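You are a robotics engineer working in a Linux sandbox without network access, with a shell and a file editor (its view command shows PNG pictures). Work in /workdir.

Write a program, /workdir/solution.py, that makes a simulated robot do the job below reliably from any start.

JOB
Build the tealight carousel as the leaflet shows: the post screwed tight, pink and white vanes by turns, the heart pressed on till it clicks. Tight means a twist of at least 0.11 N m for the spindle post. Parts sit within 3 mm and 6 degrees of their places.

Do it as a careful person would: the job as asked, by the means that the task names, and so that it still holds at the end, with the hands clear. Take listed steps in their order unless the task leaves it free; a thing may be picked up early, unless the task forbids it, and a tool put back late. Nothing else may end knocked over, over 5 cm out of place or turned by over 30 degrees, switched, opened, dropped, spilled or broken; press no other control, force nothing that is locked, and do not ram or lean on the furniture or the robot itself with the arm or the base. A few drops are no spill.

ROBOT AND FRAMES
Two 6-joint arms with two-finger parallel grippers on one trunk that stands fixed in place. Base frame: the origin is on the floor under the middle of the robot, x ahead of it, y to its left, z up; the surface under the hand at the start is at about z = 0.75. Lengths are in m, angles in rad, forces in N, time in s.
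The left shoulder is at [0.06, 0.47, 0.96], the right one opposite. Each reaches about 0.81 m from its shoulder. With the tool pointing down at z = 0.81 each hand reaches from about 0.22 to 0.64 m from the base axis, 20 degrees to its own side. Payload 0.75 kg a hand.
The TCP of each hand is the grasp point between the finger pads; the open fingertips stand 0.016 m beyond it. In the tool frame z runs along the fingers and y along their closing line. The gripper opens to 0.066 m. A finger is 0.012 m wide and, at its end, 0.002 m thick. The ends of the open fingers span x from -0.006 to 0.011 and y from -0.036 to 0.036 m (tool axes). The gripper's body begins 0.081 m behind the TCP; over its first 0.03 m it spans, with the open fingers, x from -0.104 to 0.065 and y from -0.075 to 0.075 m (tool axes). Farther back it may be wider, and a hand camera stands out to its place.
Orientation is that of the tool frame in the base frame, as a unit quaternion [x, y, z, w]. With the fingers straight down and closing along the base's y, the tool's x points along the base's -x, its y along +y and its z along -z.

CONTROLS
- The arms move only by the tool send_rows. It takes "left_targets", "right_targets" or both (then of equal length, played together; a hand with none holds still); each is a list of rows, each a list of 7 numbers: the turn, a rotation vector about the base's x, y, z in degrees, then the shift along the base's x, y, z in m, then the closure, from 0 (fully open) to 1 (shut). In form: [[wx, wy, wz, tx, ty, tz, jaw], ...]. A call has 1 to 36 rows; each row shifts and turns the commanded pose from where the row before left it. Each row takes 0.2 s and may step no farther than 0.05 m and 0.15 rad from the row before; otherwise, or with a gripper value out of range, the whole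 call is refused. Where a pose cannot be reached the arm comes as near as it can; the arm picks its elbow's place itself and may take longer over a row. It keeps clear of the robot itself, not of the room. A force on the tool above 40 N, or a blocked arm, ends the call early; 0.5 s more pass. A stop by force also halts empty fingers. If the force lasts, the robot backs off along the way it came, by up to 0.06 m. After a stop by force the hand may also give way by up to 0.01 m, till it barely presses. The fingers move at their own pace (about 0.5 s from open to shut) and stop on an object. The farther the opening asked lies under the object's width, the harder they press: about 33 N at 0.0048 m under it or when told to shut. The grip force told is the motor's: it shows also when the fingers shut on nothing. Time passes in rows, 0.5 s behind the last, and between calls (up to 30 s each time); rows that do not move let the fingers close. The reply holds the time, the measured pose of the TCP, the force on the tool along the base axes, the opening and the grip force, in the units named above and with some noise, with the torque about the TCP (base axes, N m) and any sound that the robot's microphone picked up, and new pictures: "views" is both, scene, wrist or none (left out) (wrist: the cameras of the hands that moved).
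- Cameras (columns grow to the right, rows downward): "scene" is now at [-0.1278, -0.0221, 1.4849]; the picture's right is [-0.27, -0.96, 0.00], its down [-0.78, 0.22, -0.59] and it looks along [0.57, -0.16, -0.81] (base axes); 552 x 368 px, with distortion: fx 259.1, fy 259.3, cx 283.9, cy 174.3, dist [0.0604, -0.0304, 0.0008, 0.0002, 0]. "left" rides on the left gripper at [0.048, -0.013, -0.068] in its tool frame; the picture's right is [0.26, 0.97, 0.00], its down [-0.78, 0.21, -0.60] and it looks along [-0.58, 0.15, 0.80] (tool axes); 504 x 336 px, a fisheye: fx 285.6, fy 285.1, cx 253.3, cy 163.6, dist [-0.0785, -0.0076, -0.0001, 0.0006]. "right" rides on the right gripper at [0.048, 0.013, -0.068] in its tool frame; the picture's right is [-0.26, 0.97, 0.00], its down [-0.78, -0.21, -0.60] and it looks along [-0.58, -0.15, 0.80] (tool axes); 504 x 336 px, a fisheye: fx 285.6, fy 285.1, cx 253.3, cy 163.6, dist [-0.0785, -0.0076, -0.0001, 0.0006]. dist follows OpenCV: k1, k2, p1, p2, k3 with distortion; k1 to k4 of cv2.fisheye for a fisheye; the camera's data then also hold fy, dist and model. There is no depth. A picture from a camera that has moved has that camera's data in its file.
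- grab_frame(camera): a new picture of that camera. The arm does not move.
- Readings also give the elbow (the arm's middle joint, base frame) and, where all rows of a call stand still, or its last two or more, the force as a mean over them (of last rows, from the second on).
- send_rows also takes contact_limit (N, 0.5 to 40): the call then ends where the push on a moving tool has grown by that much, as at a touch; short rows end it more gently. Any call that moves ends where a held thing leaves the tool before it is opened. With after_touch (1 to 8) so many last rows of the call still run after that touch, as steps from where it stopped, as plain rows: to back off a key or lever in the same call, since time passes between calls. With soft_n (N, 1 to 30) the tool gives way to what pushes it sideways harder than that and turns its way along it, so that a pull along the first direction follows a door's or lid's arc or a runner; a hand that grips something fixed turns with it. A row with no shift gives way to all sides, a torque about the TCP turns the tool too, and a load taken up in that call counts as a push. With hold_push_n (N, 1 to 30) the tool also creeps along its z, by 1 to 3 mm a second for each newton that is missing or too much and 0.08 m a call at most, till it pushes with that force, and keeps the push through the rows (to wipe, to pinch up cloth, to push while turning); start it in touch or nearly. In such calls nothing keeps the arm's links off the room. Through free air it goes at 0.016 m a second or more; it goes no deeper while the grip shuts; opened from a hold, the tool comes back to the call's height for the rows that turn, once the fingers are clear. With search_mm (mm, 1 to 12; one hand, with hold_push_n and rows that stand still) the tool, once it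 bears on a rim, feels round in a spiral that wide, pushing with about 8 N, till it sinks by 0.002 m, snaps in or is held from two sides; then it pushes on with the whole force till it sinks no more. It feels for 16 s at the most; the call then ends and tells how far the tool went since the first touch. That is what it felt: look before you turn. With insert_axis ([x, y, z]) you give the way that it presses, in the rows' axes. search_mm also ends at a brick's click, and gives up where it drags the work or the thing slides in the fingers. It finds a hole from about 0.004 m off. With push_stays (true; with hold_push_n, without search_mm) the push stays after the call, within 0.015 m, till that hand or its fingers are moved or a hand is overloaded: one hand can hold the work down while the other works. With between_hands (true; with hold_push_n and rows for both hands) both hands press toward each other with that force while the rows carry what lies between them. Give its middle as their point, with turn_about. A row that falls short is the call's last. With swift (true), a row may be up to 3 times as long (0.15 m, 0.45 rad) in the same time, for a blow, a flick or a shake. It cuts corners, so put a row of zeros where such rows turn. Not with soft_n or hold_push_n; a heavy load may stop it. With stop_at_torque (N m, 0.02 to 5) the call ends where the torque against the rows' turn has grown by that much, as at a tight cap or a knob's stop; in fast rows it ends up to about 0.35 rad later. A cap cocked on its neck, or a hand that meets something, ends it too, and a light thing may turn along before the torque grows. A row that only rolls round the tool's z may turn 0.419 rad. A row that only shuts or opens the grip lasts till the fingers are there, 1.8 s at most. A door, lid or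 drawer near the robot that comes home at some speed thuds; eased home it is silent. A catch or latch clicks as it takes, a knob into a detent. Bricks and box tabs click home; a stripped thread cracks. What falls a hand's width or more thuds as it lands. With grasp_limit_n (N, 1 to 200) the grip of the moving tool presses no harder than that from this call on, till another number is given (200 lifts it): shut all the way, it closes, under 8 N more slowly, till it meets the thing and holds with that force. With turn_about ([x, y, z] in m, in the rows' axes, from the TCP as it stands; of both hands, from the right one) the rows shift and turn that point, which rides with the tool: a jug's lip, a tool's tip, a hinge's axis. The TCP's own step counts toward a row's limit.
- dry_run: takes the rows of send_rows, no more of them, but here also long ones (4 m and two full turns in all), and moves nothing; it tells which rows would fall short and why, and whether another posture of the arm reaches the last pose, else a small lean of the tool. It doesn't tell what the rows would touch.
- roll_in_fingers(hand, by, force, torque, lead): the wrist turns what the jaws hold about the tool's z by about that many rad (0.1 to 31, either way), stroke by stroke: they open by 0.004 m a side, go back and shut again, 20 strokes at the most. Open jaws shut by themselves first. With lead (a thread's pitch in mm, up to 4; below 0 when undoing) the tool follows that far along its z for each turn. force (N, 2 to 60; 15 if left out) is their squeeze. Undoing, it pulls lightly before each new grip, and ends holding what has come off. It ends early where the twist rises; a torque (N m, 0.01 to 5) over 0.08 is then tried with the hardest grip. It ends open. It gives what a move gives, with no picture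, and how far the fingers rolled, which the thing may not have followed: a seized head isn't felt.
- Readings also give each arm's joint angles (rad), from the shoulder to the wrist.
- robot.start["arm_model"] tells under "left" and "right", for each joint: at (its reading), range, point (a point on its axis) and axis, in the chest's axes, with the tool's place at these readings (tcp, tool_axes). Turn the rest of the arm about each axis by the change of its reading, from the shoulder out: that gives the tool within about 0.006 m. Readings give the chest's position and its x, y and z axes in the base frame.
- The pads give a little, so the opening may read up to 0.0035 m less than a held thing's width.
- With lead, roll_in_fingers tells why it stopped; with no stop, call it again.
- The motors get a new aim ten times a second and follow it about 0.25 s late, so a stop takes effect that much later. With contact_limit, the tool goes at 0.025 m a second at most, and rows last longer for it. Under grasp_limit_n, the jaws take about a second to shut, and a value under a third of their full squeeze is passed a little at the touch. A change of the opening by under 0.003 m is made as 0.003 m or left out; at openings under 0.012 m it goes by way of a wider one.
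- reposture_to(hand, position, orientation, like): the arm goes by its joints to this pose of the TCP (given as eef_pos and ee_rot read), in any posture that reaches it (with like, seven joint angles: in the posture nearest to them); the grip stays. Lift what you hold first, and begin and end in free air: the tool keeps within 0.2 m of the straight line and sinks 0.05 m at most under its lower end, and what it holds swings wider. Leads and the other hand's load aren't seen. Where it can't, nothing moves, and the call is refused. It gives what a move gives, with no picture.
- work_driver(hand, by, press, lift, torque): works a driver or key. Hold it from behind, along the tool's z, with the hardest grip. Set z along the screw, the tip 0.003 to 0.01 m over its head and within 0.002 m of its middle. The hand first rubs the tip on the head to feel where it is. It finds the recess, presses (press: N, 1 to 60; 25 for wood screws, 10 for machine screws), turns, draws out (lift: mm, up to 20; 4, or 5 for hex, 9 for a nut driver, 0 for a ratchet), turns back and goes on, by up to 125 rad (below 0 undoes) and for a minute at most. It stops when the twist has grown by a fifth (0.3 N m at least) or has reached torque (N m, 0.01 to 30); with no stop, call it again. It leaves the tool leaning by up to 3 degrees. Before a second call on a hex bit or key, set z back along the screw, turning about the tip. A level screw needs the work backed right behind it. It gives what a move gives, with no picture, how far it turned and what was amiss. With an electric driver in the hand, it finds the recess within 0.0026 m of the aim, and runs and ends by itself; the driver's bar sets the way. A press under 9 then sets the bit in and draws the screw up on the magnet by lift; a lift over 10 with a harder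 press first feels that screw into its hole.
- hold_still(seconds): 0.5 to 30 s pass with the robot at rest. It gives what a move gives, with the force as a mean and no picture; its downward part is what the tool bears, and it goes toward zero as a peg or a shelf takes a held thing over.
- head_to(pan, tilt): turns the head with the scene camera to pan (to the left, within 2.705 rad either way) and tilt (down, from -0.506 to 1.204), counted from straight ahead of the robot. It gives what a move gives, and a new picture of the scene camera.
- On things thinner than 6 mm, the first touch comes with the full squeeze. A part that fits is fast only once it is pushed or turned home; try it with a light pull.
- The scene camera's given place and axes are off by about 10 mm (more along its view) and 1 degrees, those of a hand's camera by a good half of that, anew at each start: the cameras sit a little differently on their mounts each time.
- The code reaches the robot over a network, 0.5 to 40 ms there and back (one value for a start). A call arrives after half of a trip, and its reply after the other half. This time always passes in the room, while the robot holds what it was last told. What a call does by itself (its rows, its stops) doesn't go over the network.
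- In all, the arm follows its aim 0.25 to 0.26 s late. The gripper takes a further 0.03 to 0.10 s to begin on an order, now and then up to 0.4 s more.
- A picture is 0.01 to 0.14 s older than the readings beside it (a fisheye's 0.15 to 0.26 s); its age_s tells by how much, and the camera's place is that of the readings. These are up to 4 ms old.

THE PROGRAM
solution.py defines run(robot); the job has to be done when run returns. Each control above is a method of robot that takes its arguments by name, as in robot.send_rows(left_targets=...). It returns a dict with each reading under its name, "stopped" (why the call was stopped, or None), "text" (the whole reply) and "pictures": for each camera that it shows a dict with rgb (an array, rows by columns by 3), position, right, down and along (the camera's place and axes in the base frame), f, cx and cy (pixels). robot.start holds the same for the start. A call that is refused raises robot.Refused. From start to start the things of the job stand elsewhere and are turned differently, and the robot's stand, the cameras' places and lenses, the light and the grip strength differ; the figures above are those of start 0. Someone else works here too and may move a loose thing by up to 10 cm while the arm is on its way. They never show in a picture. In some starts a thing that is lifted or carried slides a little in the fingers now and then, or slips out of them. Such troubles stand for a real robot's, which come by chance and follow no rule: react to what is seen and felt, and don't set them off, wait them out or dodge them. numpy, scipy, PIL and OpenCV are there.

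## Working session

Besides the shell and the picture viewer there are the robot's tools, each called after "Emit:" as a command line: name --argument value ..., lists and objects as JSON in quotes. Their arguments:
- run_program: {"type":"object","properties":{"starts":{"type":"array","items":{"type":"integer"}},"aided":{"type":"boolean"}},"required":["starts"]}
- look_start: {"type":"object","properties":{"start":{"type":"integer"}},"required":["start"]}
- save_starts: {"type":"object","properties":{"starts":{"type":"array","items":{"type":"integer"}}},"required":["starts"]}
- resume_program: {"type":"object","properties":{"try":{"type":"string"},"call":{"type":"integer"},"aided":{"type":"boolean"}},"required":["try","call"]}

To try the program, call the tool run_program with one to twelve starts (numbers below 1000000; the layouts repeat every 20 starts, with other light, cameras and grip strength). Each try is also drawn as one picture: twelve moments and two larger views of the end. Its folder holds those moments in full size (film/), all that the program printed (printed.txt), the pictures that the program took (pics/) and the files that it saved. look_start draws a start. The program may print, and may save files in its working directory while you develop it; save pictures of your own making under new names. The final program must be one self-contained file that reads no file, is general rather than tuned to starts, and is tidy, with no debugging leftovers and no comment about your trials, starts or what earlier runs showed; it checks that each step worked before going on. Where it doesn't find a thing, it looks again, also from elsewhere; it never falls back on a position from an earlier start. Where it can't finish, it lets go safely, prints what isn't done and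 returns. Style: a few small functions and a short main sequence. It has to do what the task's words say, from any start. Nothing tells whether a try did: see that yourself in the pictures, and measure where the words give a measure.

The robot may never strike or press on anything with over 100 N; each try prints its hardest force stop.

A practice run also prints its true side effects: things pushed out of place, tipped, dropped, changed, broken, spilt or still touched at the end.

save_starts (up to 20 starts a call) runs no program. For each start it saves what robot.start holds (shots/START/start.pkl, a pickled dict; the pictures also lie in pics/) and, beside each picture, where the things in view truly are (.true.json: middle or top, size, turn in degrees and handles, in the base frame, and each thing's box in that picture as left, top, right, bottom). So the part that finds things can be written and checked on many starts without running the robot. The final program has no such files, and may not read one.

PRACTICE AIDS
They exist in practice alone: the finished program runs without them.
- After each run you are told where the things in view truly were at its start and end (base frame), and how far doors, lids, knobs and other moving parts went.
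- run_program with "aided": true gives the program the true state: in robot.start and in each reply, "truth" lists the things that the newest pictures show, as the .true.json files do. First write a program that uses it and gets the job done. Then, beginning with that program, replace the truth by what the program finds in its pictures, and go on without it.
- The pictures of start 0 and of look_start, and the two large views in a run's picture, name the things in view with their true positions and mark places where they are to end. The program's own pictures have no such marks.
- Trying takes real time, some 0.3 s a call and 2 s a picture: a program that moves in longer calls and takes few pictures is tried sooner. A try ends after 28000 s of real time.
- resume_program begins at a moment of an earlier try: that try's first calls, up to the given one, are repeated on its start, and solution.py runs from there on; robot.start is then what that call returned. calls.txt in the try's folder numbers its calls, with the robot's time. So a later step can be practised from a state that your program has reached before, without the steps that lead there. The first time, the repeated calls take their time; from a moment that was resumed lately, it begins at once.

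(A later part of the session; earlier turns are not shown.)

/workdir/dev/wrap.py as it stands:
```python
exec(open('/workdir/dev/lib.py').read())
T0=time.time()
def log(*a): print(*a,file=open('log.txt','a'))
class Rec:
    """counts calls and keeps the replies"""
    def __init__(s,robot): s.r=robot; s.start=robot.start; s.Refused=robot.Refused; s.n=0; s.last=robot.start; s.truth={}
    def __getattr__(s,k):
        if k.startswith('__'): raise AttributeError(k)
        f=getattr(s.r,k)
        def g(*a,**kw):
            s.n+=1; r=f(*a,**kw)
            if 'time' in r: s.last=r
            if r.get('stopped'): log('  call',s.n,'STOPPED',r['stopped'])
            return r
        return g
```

```bash
cd /workdir && wc -l src/*.py dev/lib.py dev/wrap.py dev/replay.py && cat src/a_geometry.py src/b_shapes.py
```

```text
   85 src/a_geometry.py
  149 src/b_shapes.py
  149 src/c_vision.py
  231 src/d_arm.py
  128 src/e_parts.py
  128 src/f_cell.py
   61 src/g_plan.py
   18 dev/lib.py
   15 dev/wrap.py
   24 dev/replay.py
  988 total
import itertools
from collections import namedtuple
from functools import cached_property, lru_cache

import cv2
import numpy as np
from scipy.spatial import ConvexHull
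from scipy.spatial.transform import Rotation

MM = 0.001
UP = np.array([0.0, 0.0, 1.0])
RANDOM = np.random.default_rng(1)


# ---------------------------------------------------------------- poses (4 x 4 matrices, angles in degrees)

def pose(position=(0, 0, 0), rotation=None):
    matrix = np.eye(4)
    matrix[:3, 3] = position
    if rotation is not None:
        matrix[:3, :3] = rotation
    return matrix


def shift(x=0.0, y=0.0, z=0.0):
    return pose((x, y, z))


def turn(axis, degrees):
    i, j = {"x": (1, 2), "y": (2, 0), "z": (0, 1)}[axis]
    c, s = np.cos(np.radians(degrees)), np.sin(np.radians(degrees))
    matrix = np.eye(4)
    matrix[i, i], matrix[i, j], matrix[j, i], matrix[j, j] = c, -s, s, c
    return matrix


def inverse(a):
    return pose(-a[:3, :3].T @ a[:3, 3], a[:3, :3].T)


def place(a, points):
    """Points moved by a pose, or by each of many poses."""
    return np.asarray(points) @ a[..., :3, :3].swapaxes(-1, -2) + (a[:3, 3] if a.ndim == 2 else a[:, None, :3, 3])


def nudged(a, step):
    """The pose shifted by step[:3] and turned about its own origin by the rotation vector step[3:]."""
    return pose(a[:3, 3] + step[:3], cv2.Rodrigues(np.array(step[3:], float))[0] @ a[:3, :3])


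def search(score, guess, doubt, rounds=7, count=200):
    """The pose with the highest score, found by drawing poses ever closer round the best ones so far."""
    mean = np.zeros(6)
    for _ in range(rounds):
        steps, poses = RANDOM.multivariate_normal(mean, doubt, count), np.tile(guess, (count, 1, 1))
        poses[:, :3, :3] = Rotation.from_rotvec(steps[:, 3:]).as_matrix() @ guess[:3, :3]
        poses[:, :3, 3] += steps[:, :3]
        best = steps[np.argsort(-score(poses))[:count // 8]]
        mean, doubt = best.mean(0), 0.8 * np.cov(best.T) + 0.2 * doubt
    return nudged(guess, mean)


def difference(a, b):
    """The step that nudges b into a."""
    return np.r_[a[:3, 3] - b[:3, 3], Rotation.from_matrix(a[:3, :3] @ b[:3, :3].T).as_rotvec()]


def unit(v):
    return v / np.maximum(np.linalg.norm(v, axis=-1, keepdims=True), 1e-12)


def heading(v):
    return np.degrees(np.arctan2(v[1], v[0]))


def angle(u, v):
    return np.degrees(np.arccos(np.clip(unit(u) @ unit(v), -1, 1)))


def wrap(degrees, period=360.0):
    return (degrees + period / 2) % period - period / 2


def ramp(x, low, high):
    return np.clip((x - low) / (high - low), 0, 1)


# ---------------------------------------------------------------- shapes (outlines in mm, results in m)

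def circle(radius, sides=32, phase=0.0):
    a = np.radians(phase) + np.arange(sides) * 2 * np.pi / sides
    return radius * np.c_[np.cos(a), np.sin(a)]


def box(x0, x1, y0, y1):
    return np.array([[x0, y0], [x1, y0], [x1, y1], [x0, y1]], float)


class Piece:
    """A convex body between two outlines, with points along its edges.

    A "solid" hides what is behind it, a "wall" does not, a "bore" is a wall seen from within
    and a "mark" is the rim of a hole in a top face. Edges without a colour are not looked for.
    """

    def __init__(self, outline, low, high, colour=None, at=np.eye(4), kind="solid", spacing=1.5, top=None):
        order = -1 if kind in ("bore", "mark") else 1
        lower, upper = (np.c_[ring, np.full(len(ring), z)][::order] for ring, z in ((outline, low), (outline if top is None else top, high)))
        sides = unit(np.cross(np.roll(upper, -1, 0) - lower, upper - np.roll(lower, -1, 0)))
        rows = []
        for i, side in enumerate(sides):
            edges = [(upper[i], upper[i + 1 - len(sides)], UP, side)]
            if kind != "mark":
                edges += [(lower[i], lower[i + 1 - len(sides)], -UP, side), (lower[i], upper[i], sides[i - 1], side)]
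            for start, end, first, second in edges:
                count = max(1, round(np.linalg.norm(end - start) / spacing))
                rows += [(start + (end - start) * (k + 0.5) / count, unit(end - start), first, second) for k in range(count)]
        rows = np.array(rows)
        self.points = place(at, rows[:, 0] * MM)
        self.tangent, self.first, self.second = (rows[:, k] @ at[:3, :3].T for k in (1, 2, 3))
        self.corners = place(at, np.r_[lower, upper] * MM)
        self.normals = np.r_[sides, [UP, -UP]] @ at[:3, :3].T
        self.extent = (self.normals @ self.corners.T).max(1)
        self.middle = self.corners.mean(0)
        self.radius = np.linalg.norm(self.corners - self.middle, axis=1).max()
        self.colour, self.kind = colour, kind

    def crossed(self, points, eye, margin):
        """Which of the lines from the points to the eye pass through the body."""
        aside = np.sum((self.middle - eye) ** 2) - (unit(points - eye) @ (self.middle - eye)) ** 2
        near = np.flatnonzero((aside < (self.radius + 2 * abs(margin)) ** 2) & (self.distance(eye) > 12 * MM))
        depth = self.extent + margin - points[near] @ self.normals.T
        rate = (eye - points[near]) @ self.normals.T
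        t = depth / np.where(np.abs(rate) < 1e-9, 1e-9, rate)
        hit = np.zeros(len(points), bool)
        hit[near] = np.where(rate < 0, t, 0).max(1) < np.where(rate < 0, 1, t).min(1)
        return hit

    def skin(self, area=25 * MM ** 2):
        """The colour, points spread evenly over the surface, and their normals scaled to the area that each stands for."""
        hull = ConvexHull(self.corners)
        a, b, c = self.corners[hull.simplices].swapaxes(0, 1)
        count = int(hull.area / area) + 1
        faces = np.searchsorted(np.cumsum(np.linalg.norm(np.cross(b - a, c - a), axis=1) / 2), (np.arange(count) + 0.5) * hull.area / count)
        u, v = (np.arange(count)[:, None] * step % 1 for step in (0.75488, 0.56984))
        u, v = np.where(u + v > 1, 1 - u, u), np.where(u + v > 1, 1 - v, v)
        return self.colour, a[faces] + u * (b - a)[faces] + v * (c - a)[faces], hull.equations[faces, :3] * hull.area / count

    def distance(self, points):
        return (points @ self.normals.T - self.extent).max(-1)


class Shape:
    def __init__(self, *pieces):
        self.bodies = [piece for piece in pieces if piece.kind in ("solid", "wall")]
        self.solids = [piece for piece in pieces if piece.kind == "solid"]
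        for name in ("points", "tangent", "first", "second", "corners"):
            setattr(self, name, np.concatenate([getattr(piece, name) for piece in pieces]))
        self.colour = np.concatenate([[piece.colour or ""] * len(piece.points) for piece in pieces])
        self.marks = np.concatenate([[piece.kind == "mark"] * len(piece.points) for piece in pieces])
        self.middle = (self.corners.min(0) + self.corners.max(0)) / 2
        self.radius = np.linalg.norm(self.corners - self.middle, axis=1).max()

    @cached_property
    def skin(self):
        return [piece.skin() for piece in self.solids if piece.colour not in (None, "any")]

    def outline(self, eye):
        """The edge points that stand out against something of another colour."""
        first, second = (np.einsum("ij,ij->i", normal, eye - self.points) > 0 for normal in (self.first, self.second))
        seen = np.flatnonzero(np.where(self.marks, first, first != second) & (self.colour != ""))
        for solid in self.solids:
            alike = (self.colour[seen] == solid.colour) & ~self.marks[seen]
            seen = seen[~solid.crossed(self.points[seen] + (self.points[seen] - eye) * alike[:, None], eye, -0.05 * MM)]
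        return seen

    def hides(self, points, eye, margin):
        return np.any([solid.crossed(points, eye, margin) for solid in self.solids], 0)


def clearance(a, a_pose, b, b_pose, enough):
    """The gap between two shapes, up to enough; below zero where they overlap."""
    to_b = inverse(b_pose) @ a_pose
    if np.linalg.norm(place(to_b, a.middle) - b.middle) > a.radius + b.radius + enough:
        return enough
    middles, radii = place(to_b, [p.middle for p in a.bodies]), np.array([p.radius for p in a.bodies])
    for other in b.bodies:
        for k in np.flatnonzero(other.distance(middles) - radii < enough):
            own = a.bodies[k]
            enough = min(enough, other.distance(place(to_b, own.points)).min(), own.distance(place(inverse(to_b), other.points)).min())
    return enough


def vane_shape(colour):
    half = np.array([(26, 4), (40.3, 17), (68, 20.8), (76, 12)])
    return Shape(Piece(box(-3.5, 3.5, -3.5, 3.5), -13, 0, "beige"), Piece(box(-4.2, 27.7, -4.8, 4.8), 0, 12.6, colour),
                 Piece(np.r_[half * [1, -1], half[::-1]], -0.9, 0.9, colour, shift(z=6.4 * MM) @ turn("x", 28)))


@lru_cache(None)
def hand_shape(gap_mm):
    """The gripper in its tool frame. Only the fingers' edges are looked for."""
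    pieces = [Piece(box(-30, 28, -75, 75), -110, -72, spacing=6), Piece(box(-40, 38, -36, 36), -140, -76, spacing=6),
              Piece(box(36, 63, -26, 26), -102, -70, spacing=6), Piece(box(-111, -40, -23, 23), -145, -95, spacing=6),
              Piece(box(-32, 30, -36, 36), -230, -140, spacing=10)]
    for sign in (1, -1):
        def section(x0, x1, y0, y1):
            return box(x0, x1, *sorted((sign * (gap_mm / 2 + y0), sign * (gap_mm / 2 + y1))))

        pieces += [Piece(section(-21.3, 19.3, 5.3, 25.7), -40, 14.9, "dark", top=section(-1.55, 8.3, -0.15, 1.75)),
                   Piece(section(-29, 33, 6, 32), -66, -39, spacing=4, top=section(-22, 24, 5, 29))]
    return Shape(*pieces)


RINGS = [turn("z", 45 + 90 * k) @ shift(54 * MM, 0, 16 * MM) for k in range(4)]
BLOCKS = [shift(-70 * MM, y * MM) for y in (-294, -232, -170, 170, 232, 294)]
SOCKETS = [turn("z", 60 * k) @ shift(21 * MM, 0, 18 * MM) for k in range(6)]
KIT = Shape(
    Piece(box(-190, 150, -380, 380), -0.02, 0, "teal", kind="wall", spacing=8),
    Piece(circle(84, 64), 0, 15, "grey", spacing=4), Piece(circle(83, 64), 15, 16, "grey", spacing=4),
    Piece(circle(11), 16, 20.3, "gold"), Piece(circle(4, 16), 20.3, 32.3, "gold"),
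    *[Piece(circle(r), 0, 6.4, "gold", at, kind) for at in RINGS for r, kind in ((22.6, "wall"), (20, "bore"))],
    *[Piece(box(-w, w, -w, w), 0, 20, "beige", at, kind) for at in BLOCKS for w, kind in ((12.3, "solid"), (3.75, "mark"))])
TEALIGHT = Shape(Piece(circle(18.9, 48), 0, 15.9, spacing=4), Piece(circle(19, 48), 15.9, 16, "wax", spacing=2.5), Piece(circle(0.8, 4), 16, 23))
POST = Shape(Piece(circle(11.8), 0, 15.3, "gold"), Piece(circle(6.7), 15.3, 76.7, "gold"), Piece(circle(12.1), 76.7, 95.4, "gold"),
             Piece(circle(2.8, 16), 95.4, 137, "any"))
HUB = Shape(Piece(circle(33, 6, 30), 0, 18, "brown"), Piece(circle(3.5, 16), 0, 18, "brown", kind="mark"),
            *[Piece(box(-3.82, 3.82, -3.82, 3.82), -18, 0, "brown", at, "mark") for at in SOCKETS])
HEART = Shape(Piece(circle(7.9, 24), 0, 18, "gold"),
              *[Piece(outline, -6.2, 6.2, "red", turn("x", 90)) for outline in (
                  circle(7.3, 24) + [7.6, 35.1], circle(7.3, 24) + [-7.6, 35.1], [(0, 18.3), (12.3, 29.1), (0, 35.1), (-12.3, 29.1)])])
VANES = {colour: vane_shape(colour) for colour in ("pink", "white")}
ROOM = Shape(Piece(box(-190, 150, -380, 380), -30, 0, spacing=100), Piece(box(-400, 500, -600, 600), -200, -9, spacing=200),
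             Piece(box(235, 400, -280, 280), -9, 275, spacing=30))
```

```bash
cd /workdir && cat src/c_vision.py src/d_arm.py
```

```text
# ---------------------------------------------------------------- pictures

def colour_maps(rgb):
    """How much each pixel looks like each material."""
    r, g, b = cv2.split(cv2.GaussianBlur(rgb, (0, 0), 0.7))
    total = r + g + b + 30
    red, yellow, light = (r - g) / total, (g - b) / total, (r + g + b) / 3
    neutral = 1 - ramp(np.hypot(red, yellow), 0.04, 0.08)
    return dict(
        pink=ramp(red, 0.04, 0.12) * ramp(-yellow, -0.01, 0.02),
        red=ramp(red, 0.17, 0.27) * ramp(-yellow, -0.03, 0.0),
        wax=ramp(light, 110, 150) * ramp(-yellow, -0.03, -0.005) * ramp(-red, -0.14, -0.1) * ramp(red, -0.05, -0.02),
        gold=ramp(yellow, 0.06, 0.14),
        beige=ramp(yellow, 0.02, 0.06) * ramp(red, -0.04, 0.0),
        brown=ramp(0.85 * red - yellow, -0.003, 0.012) * ramp(yellow, 0.0, 0.03) * ramp(-light, -200, -160),
        white=neutral * ramp(light, 60, 110),
        grey=ramp(red, -0.09, -0.05),
        teal=ramp(-red, 0.04, 0.09),
        dark=neutral * ramp(-light, -130, -90),
        any=np.ones_like(r))


def sample(image, pixels):
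    pixels = pixels.astype(np.float32)
    return cv2.remap(image, pixels[..., 0], pixels[..., 1], cv2.INTER_LINEAR, borderMode=cv2.BORDER_REPLICATE)


class View:
    """A picture, the pose of its camera and the things (shape, pose) that may stand in the way."""

    def __init__(self, picture, at, screens=()):
        self.rgb = picture["rgb"].astype(np.float32)
        self.maps = colour_maps(self.rgb)
        self.focal = np.array([picture["f"], picture["fy"]])
        self.centre = np.array([picture["cx"], picture["cy"]])
        self.lens, self.fisheye = picture["dist"], picture["model"] == "fisheye"
        self.pose, self.screens = at, list(screens)

    def pixels(self, local):
        """Where points given in the camera's frame appear."""
        off = np.maximum(np.hypot(local[..., 0], local[..., 1]), 1e-9)
        theta = np.minimum(np.arctan2(off, local[..., 2]), 1.5 if self.fisheye else 1.0)
        r, terms = (theta, self.lens[:4]) if self.fisheye else (np.tan(theta), self.lens[:2])
        return self.centre + self.focal * local[..., :2] * (r * np.polyval(np.r_[terms[::-1], 1], r * r) / off)[..., None]

    def project(self, points):
        return self.pixels(place(inverse(self.pose), points))

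    def inside(self, pixels):
        framed = np.all((pixels > 3) & (pixels < np.array(self.rgb.shape[1::-1]) - 4), -1)
        return framed & (np.linalg.norm((pixels - self.centre) / self.focal, axis=-1) < 0.97)

    def evidence(self, colour, points):
        """From 1 where the picture has that colour at the points to -1 where it has another; 0 where it cannot tell."""
        pixels = self.project(points)
        return (2 * sample(self.maps[colour], pixels) - 1) * (1 - sample(self.maps["dark"], pixels)) * self.inside(pixels)

    def shows(self, points, screens=()):
        seen = self.inside(self.project(points))
        for shape, at in [*self.screens, *screens]:
            back = inverse(at)
            seen[seen] = ~shape.hides(place(back, points[seen]), place(back, self.pose[:3, 3]), 0.7 * MM)
        return seen


def find_edges(view, shape, at, seen, reach):
    """Looks across the expected edges for the real ones: their pixels, normals and weights."""
    local = inverse(view.pose) @ at
    points, marks = shape.points[seen], shape.marks[seen, None]
    pixels = view.pixels(place(local, points))
    along = view.pixels(place(local, points + 1e-4 * shape.tangent[seen])) - pixels
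    outward = view.pixels(place(local, points + 1e-4 * (shape.first[seen] * ~marks + shape.second[seen]))) - pixels
    normal = unit(along[:, ::-1] * [1, -1])
    normal *= np.sign(np.einsum("ij,ij->i", normal, outward) + 1e-12)[:, None]
    offsets = np.arange(-reach - 3, reach + 4)
    lines = pixels[:, None] + offsets[:, None] * normal[:, None]
    rgb, member = sample(view.rgb, lines), np.zeros(lines.shape[:2], np.float32)
    for colour in set(shape.colour[seen]):
        rows = shape.colour[seen] == colour
        member[rows] = sample(view.maps[colour], lines[rows])

    def moved(values, by):
        return values[:, 3 + by:4 + by + 2 * reach]

    step = moved(rgb, -1) - moved(rgb, 1) + 0.5 * (moved(rgb, -2) - moved(rgb, 2))
    contrast = np.linalg.norm(step, axis=2)
    peak = (contrast >= np.roll(contrast, 1, 1)) & (contrast >= np.roll(contrast, -1, 1))
    within, without = np.maximum(moved(member, -2), moved(member, -3)), np.minimum(moved(member, 2), moved(member, 3))
    score = within * np.where(marks, step.sum(2) > 0, 1 - 0.85 * without) * np.minimum(contrast, 150) * peak
    best = np.argmax(score * np.exp(-0.5 * (offsets[3:-3] / (0.8 * reach)) ** 2), 1)
    rows = np.arange(len(seen))
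    window = rgb[rows[:, None], best[:, None] + np.arange(1, 6)]
    slope = np.maximum(np.einsum("ijk,ik->ij", window[:, :-1] - window[:, 1:], unit(step[rows, best])), 0) ** 1.5
    offset = best - reach + slope @ [-1.5, -0.5, 0.5, 1.5] / (slope.sum(1) + 1e-6)
    return pixels + offset[:, None] * normal, normal, ramp(score[rows, best], 12, 50)


Fit = namedtuple("Fit", "pose doubt support count")


def fit(views, shape, guess, doubt, reaches=(8, 5, 3, 2), screens=()):
    """Lays the shape's edges on those in the pictures. doubt is the covariance of the guess."""
    at, stiffness = guess, np.linalg.inv(doubt)
    for reach in reaches:
        found = []
        for view in views:
            seen = shape.outline((inverse(at) @ view.pose)[:3, 3])
            seen = seen[view.shows(place(at, shape.points[seen]), screens)]
            if len(seen) > 3:
                found.append((view, shape.points[seen], *find_edges(view, shape, at, seen, reach)))
        if not found:
            return Fit(guess, doubt, 0.0, 0)

        def misses(trial):
            return np.concatenate([np.einsum("ij,ij->i", v.project(place(trial, p)) - pixels, n) for v, p, pixels, n, _ in found])

        weight = np.concatenate([f[4] for f in found])
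        share = np.concatenate([np.full(len(f[4]), 1 / (0.5 + f[4].sum() / 150)) for f in found])
        miss = misses(at)
        slopes = np.array([misses(nudged(at, 1e-5 * axis)) - miss for axis in np.eye(6)]).T / 1e-5
        for scale in np.maximum(0.5, reach / np.array([2, 4, 8, 16])):
            trust = weight * share / (1 + (miss / scale) ** 2) / max(1, scale) ** 2
            information = slopes.T @ (slopes * trust[:, None]) + stiffness
            at = nudged(at, -np.linalg.solve(information, slopes.T @ (trust * miss) + stiffness @ difference(at, guess)))
            miss = misses(at)
    return Fit(at, np.linalg.inv(information), np.mean(weight * (np.abs(miss) < 1.2)), len(miss))


def coverage(views, shape, poses):
    """How many pixels of its own colours the shape covers in each of the poses, less those of other colours."""
    total = np.zeros(len(poses))
    for colour, spots, areas in shape.skin:
        points, facing = place(poses, spots), areas @ poses[:, :3, :3].swapaxes(1, 2)
        for view in views:
            sight = view.pose[:3, 3] - points
            size = np.maximum(np.einsum("ijk,ijk->ij", facing, sight), 0) / np.einsum("ijk,ijk->ij", sight, sight) ** 1.5
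            total += (view.evidence(colour, points) * size).sum(1) * view.focal.prod()
    return total


def spread(mm, degrees):
    """The covariance of a pose that is known to about so many mm and degrees."""
    return np.diag(np.r_[np.broadcast_to(mm, 3) * MM, np.radians(np.broadcast_to(degrees, 3))] ** 2)


def camera_of(picture):
    return pose(picture["position"], Rotation.from_matrix(np.c_[picture["right"], picture["down"], picture["along"]]).as_matrix())


# ---------------------------------------------------------------- the arms

SHOULDERS = {"left": np.array([0.06, 0.47, 0.96]), "right": np.array([0.06, -0.47, 0.96])}
UPPER_ARM, FOREARM, HAND = 0.30594, 0.3, 0.1997
OPEN = 0.066
TIP = np.array([3.4, 0.0, 14.9]) * MM


def aim(azimuth, tilt, roll=0.0):
    """A tool that points down, swung by tilt towards azimuth."""
    return turn("z", azimuth) @ turn("y", 180 - tilt) @ turn("z", roll)


def forward(side, q):
    return (pose(SHOULDERS[side]) @ turn("z", q[0]) @ turn("y", q[1]) @ shift(z=UPPER_ARM) @ turn("y", q[2]) @ shift(z=FOREARM)
            @ turn("z", q[3]) @ turn("y", q[4]) @ turn("z", q[5]) @ shift(z=HAND))


def joints(side, tool):
    """The joint angles for a tool pose, or for each of many."""
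    x, y, z = np.moveaxis(tool[..., :3, 3] - HAND * tool[..., :3, 2] - SHOULDERS[side], -1, 0)
    elbow = np.arccos(np.clip((x * x + y * y + z * z - UPPER_ARM ** 2 - FOREARM ** 2) / (2 * UPPER_ARM * FOREARM), -1, 1))
    waist = np.arctan2(y, x)
    lean = np.arctan2(np.hypot(x, y), z) - np.arctan2(FOREARM * np.sin(elbow), UPPER_ARM + FOREARM * np.cos(elbow))
    cw, sw, cp, sp = (f(a)[..., None] for a in (waist, lean + elbow) for f in (np.cos, np.sin))
    ahead, aside, up = cw * tool[..., 0, :3] + sw * tool[..., 1, :3], cw * tool[..., 1, :3] - sw * tool[..., 0, :3], tool[..., 2, :3]
    across, along = cp * ahead - sp * up, sp * ahead + cp * up
    wrist = np.arctan2(aside[..., 2], across[..., 2]), np.arccos(np.clip(along[..., 2], -1, 1)), np.arctan2(along[..., 1], -along[..., 0])
    return np.degrees(np.stack([waist, lean, elbow, *wrist], -1))


def weight_on(q):
    """Roughly the torque (N m) with which the arm's own weight turns each joint."""
    s = np.sin(np.radians([q[1], q[1] + q[2], q[3], q[4]]))
    c = np.cos(np.radians([q[1], q[1] + q[2], q[3], q[4]]))
    elbow = 3.7 * s[1] + 0.8 * (s[1] * c[3] + c[1] * c[2] * s[3])
    return np.array([0, 6.1 * s[0] + elbow, elbow, -0.8 * s[1] * s[2] * s[3], 0.8 * (s[1] * c[2] * c[3] + c[1] * s[3]), 0])


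class Calibration:
    """Where a tool and its camera truly are on the board, given the readings. Learned from every picture.

    The state holds the errors of the shoulder's place, the joints' zeros and their sag, of the camera's mount,
    and what is left over in the present posture.
    """

    LEFT_OVER = np.diag(spread(0.3, 0.06))

    def __init__(self, side, board, mount):
        self.side, self.root, self.mount = side, inverse(board) @ pose(SHOULDERS[side]), mount
        self.state, self.pictures = np.zeros(30), 0
        self.doubt = np.diag(np.r_[np.diag(spread((20, 20, 4), (0.4, 0.4, 2))), np.square([0.1, 1.5, 1.5, 3, 3, 4]),
                                   np.square([0.01, 0.1, 0.15, 0.5, 0.5, 0.01]), np.diag(spread(7, 0.9)), self.LEFT_OVER])

    def tool(self, q, state=None):
        x = self.state if state is None else state
        arm = pose(-SHOULDERS[self.side]) @ forward(self.side, q + x[6:12] + x[12:18] * weight_on(q))
        return nudged(nudged(self.root, x[:6]) @ arm, x[24:])

    def lens(self, state=None):
        return nudged(self.mount, (self.state if state is None else state)[18:24])

    def rough_joints(self, tools):
        return joints(self.side, pose(SHOULDERS[self.side]) @ inverse(nudged(self.root, self.state[:6])) @ tools) - self.state[6:12]

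    def joints(self, tool):
        q = self.rough_joints(nudged(tool, -self.state[24:]))
        return q - self.state[12:18] * weight_on(q - self.state[12:18] * weight_on(q))

    def forget(self, degrees):
        kept = np.r_[np.ones(24), np.full(6, np.exp(-degrees / 40))]
        self.state, self.doubt = self.state * kept, self.doubt * np.outer(kept, kept)
        self.doubt[24:, 24:] += np.diag(self.LEFT_OVER) * (1 - kept[-1] ** 2)

    def expected(self, camera):
        """How the state moves what a camera at camera(state) sees, and the covariance of that."""
        at = camera(self.state)
        slopes = np.array([difference(at @ inverse(camera(self.state + 1e-5 * axis)), np.eye(4)) for axis in np.eye(30)]).T / 1e-5
        return slopes, slopes @ self.doubt @ slopes.T

    def learn(self, view, shape, camera, reaches, at=np.eye(4)):
        """Corrects the state by a known shape; camera(state) is the camera's pose in that shape's frame."""
        view.pose = camera(self.state)
        slopes, expected = self.expected(camera)
        found = fit([view], shape, at, expected, reaches)
        if found.support > 0.3 and found.count > 40:
            gain = self.doubt @ slopes.T @ np.linalg.inv(expected)
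            self.state = self.state + gain @ difference(found.pose, np.eye(4))
            self.doubt = self.doubt - gain @ (expected - found.doubt) @ gain.T
        view.pose = camera(self.state)
        return found


def sag(q):
    """How far (degrees) the arm's weight pulls each joint off its command."""
    return weight_on(q) * [0, 0.16, 0.16, 0.7, 0.55, 0]


def best_shift(cost):
    """The shift of up to about 2 cm with the least cost, found on ever finer grids."""
    best = np.zeros(3)
    for size in (2.5 * MM, 0.8 * MM, 0.2 * MM, 0.05 * MM):
        trials = best + size * np.mgrid[-6:7, -6:7, -6:7].reshape(3, -1).T
        best = trials[np.argmin(cost(trials))]
    return best


class Arm:
    """One arm. A joint follows its command only once that has crossed the joint's play, so each move leads by that much."""

    def __init__(self, robot, side, board):
        self.robot, self.side, self.jaw = robot, side, 0.0
        self.read(robot.start)
        self.command = forward(side, self.q - sag(self.q))
        self.widths = np.array([0.32, 0.8, 0.6, 0.28, 0.16, 0.36])
        self.unsure = np.array([np.diag([0.5, 0.2 * width]) ** 2 for width in self.widths])
        self.calibration = Calibration(side, board, inverse(self.reading) @ camera_of(robot.start["pictures"][side]))
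        self.shoulder = self.calibration.root[:3, 3]

    def read(self, reply):
        self.reply, self.gap = reply, reply[self.side + "_finger_gap"]
        mirror = 1 if self.side == "right" else -1
        counts = np.degrees(np.delete(reply[self.side + "_joint angles"], 2)) * [mirror, 1, 1, mirror, 1, mirror] + [0, 11.24, -11.15, 0, 0, 0]
        self.reading = pose(reply[self.side + "_eef_pos"], forward(self.side, counts)[:3, :3])
        self.q = joints(self.side, self.reading)

    @property
    def tool(self):
        return self.calibration.tool(self.q)

    @property
    def shape(self):
        return hand_shape(round(self.gap / MM))

    def play(self, q):
        return self.widths * [1, 0.2 + weight_on(q)[1] / 9, 1, 1, 1, 1]

    def send(self, commands, **options):
        """Plays commanded poses as rows. Returns whether all of them ran."""
        start, rows = self.q, []
        for command in commands:
            step = difference(command, self.command)
            count = int(max(np.linalg.norm(step[:3]) / 0.048, np.linalg.norm(step[3:]) / 0.145)) + 1
            rows += [[*np.degrees(step[3:] / count).round(6).tolist(), *(step[:3] / count).tolist(), self.jaw]] * count
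            self.command = command
        for k in range(0, len(rows), 36):
            self.read(self.robot.send_rows(**{self.side + "_targets": rows[k:k + 36]}, **options))
            if self.reply["stopped"]:
                self.command = forward(self.side, self.q - sag(self.q))
                self.unsure[:, 0, 0] += 1
                break
        moved = np.linalg.norm(self.q - start)
        self.unsure[:, 0, 0] += min(moved, 60) / 600
        self.calibration.forget(moved)
        return not self.reply["stopped"]

    def correct(self, ways, misses, noise):
        """Joints that were pushed show where the command truly stands and how wide their play is."""
        slopes = np.c_[np.abs(ways), -ways]
        spreads = np.einsum("jab,jb->ja", self.unsure, slopes)
        gains = spreads / ((slopes * spreads).sum(1) + np.square(noise))[:, None]
        self.unsure -= gains[:, :, None] * spreads[:, None]
        self.command = forward(self.side, joints(self.side, self.command) + gains[:, 0] * misses)
        self.widths = np.maximum(self.widths + gains[:, 1] * misses, 0.1)

    def swing(self, path, free=True, pace=0.035):
        """Runs through joint angles and rests in the middle of the play. Only a free move teaches the arm its play."""
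        last, commands = self.q, []
        for goal in path:
            stride = difference(forward(self.side, goal), forward(self.side, last))
            count = int(max(np.linalg.norm(stride[:3]) / pace, np.abs(goal - last).max() / (160 * pace))) + 1
            ways = np.sign(goal - last) * (np.abs(goal - last) > 0.12)
            commands += [q - sag(q) + ways * self.play(q) for q in np.linspace(last, goal, count + 1)[1:]]
            last = goal
        commands += [commands[-1]] * 2 + [last - sag(last)]
        done = self.send([forward(self.side, q) for q in commands])
        if done and free:
            self.correct(ways, self.q - last, [0.08, 0.1, 0.15, 0.2, 0.2, 0.2])
        return done

    def line(self, goal, free=True, pace=0.008):
        """Takes the tool along a straight line."""
        start = self.tool
        step = difference(goal, start)
        count = int(max(np.linalg.norm(step[:3]) / pace, np.linalg.norm(step[3:]) / 0.06)) + 1
        return self.swing([self.calibration.joints(nudged(start, step * k / count)) for k in range(1, count + 1)], free)

    def slide(self, offset, point=TIP, free=True, pace=0.003):
        """Shifts a point of the tool by a few mm. The command does not turn, which keeps the motors' aim steadier."""
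        q, command, commands, play = self.q, self.command, [], self.play(self.q)
        start = place(self.calibration.tool(q), point)
        count = int(np.linalg.norm(offset) / pace) + 1
        for k in range(1, count + 1):
            here = place(self.calibration.tool(q), point)
            lever = np.array([place(self.calibration.tool(q + axis / 100), point) - here for axis in np.eye(6)]) * 100
            slack = joints(self.side, command) + sag(q) - q
            rates = np.array([joints(self.side, pose(MM * axis) @ command) + sag(q) - q - slack for axis in np.eye(3)]) / MM

            def moves(shifts):
                pull = slack + shifts @ rates
                return pull - np.clip(pull, -play, play)

            def tension(shifts):
                return (((slack + shifts @ rates) / play) ** 4).sum(-1)

            wanted = start + np.multiply(offset, k / count) - here
            step = best_shift(lambda s: ((moves(s) @ lever - wanted) ** 2).sum(-1) / MM ** 2 + 0.02 * (moves(s) ** 2).sum(-1) + 1e-4 * tension(s))
            command, moved = pose(step) @ command, moves(step)
            q, slack = q + moved, slack + step @ rates - moved
            commands.append(command)
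        ways, before = np.sign(moved) * (np.abs(moved) > 0.005), self.q
        done = self.send(commands + [command] * 2 + [pose(best_shift(tension)) @ command])
        if done and free:
            self.unsure[:, 0, 0] += 0.03 ** 2
            self.correct(np.where(np.abs(self.q - q) > 0.12, np.sign(self.q - before), ways), self.q - q, [0.06, 0.08, 0.16, 0.1, 0.14, 0.1])
        return done

    def trim(self, goal, point, within, tries=6):
        """Brings a point of the tool to within so many mm (level, upright) of where the goal pose has it."""
        for _ in range(tries):
            miss = place(goal, point) - place(self.tool, point)
            if np.hypot(*miss[:2]) < within[0] * MM and abs(miss[2]) < within[1] * MM:
                return True
            self.slide(miss, point) if np.linalg.norm(miss) < 5 * MM else self.line(goal)
        return False

    def grip(self, gap, force=200):
        self.jaw = float(np.clip(1 - gap / OPEN, 0, 1))
        self.send([self.command], grasp_limit_n=force)
```

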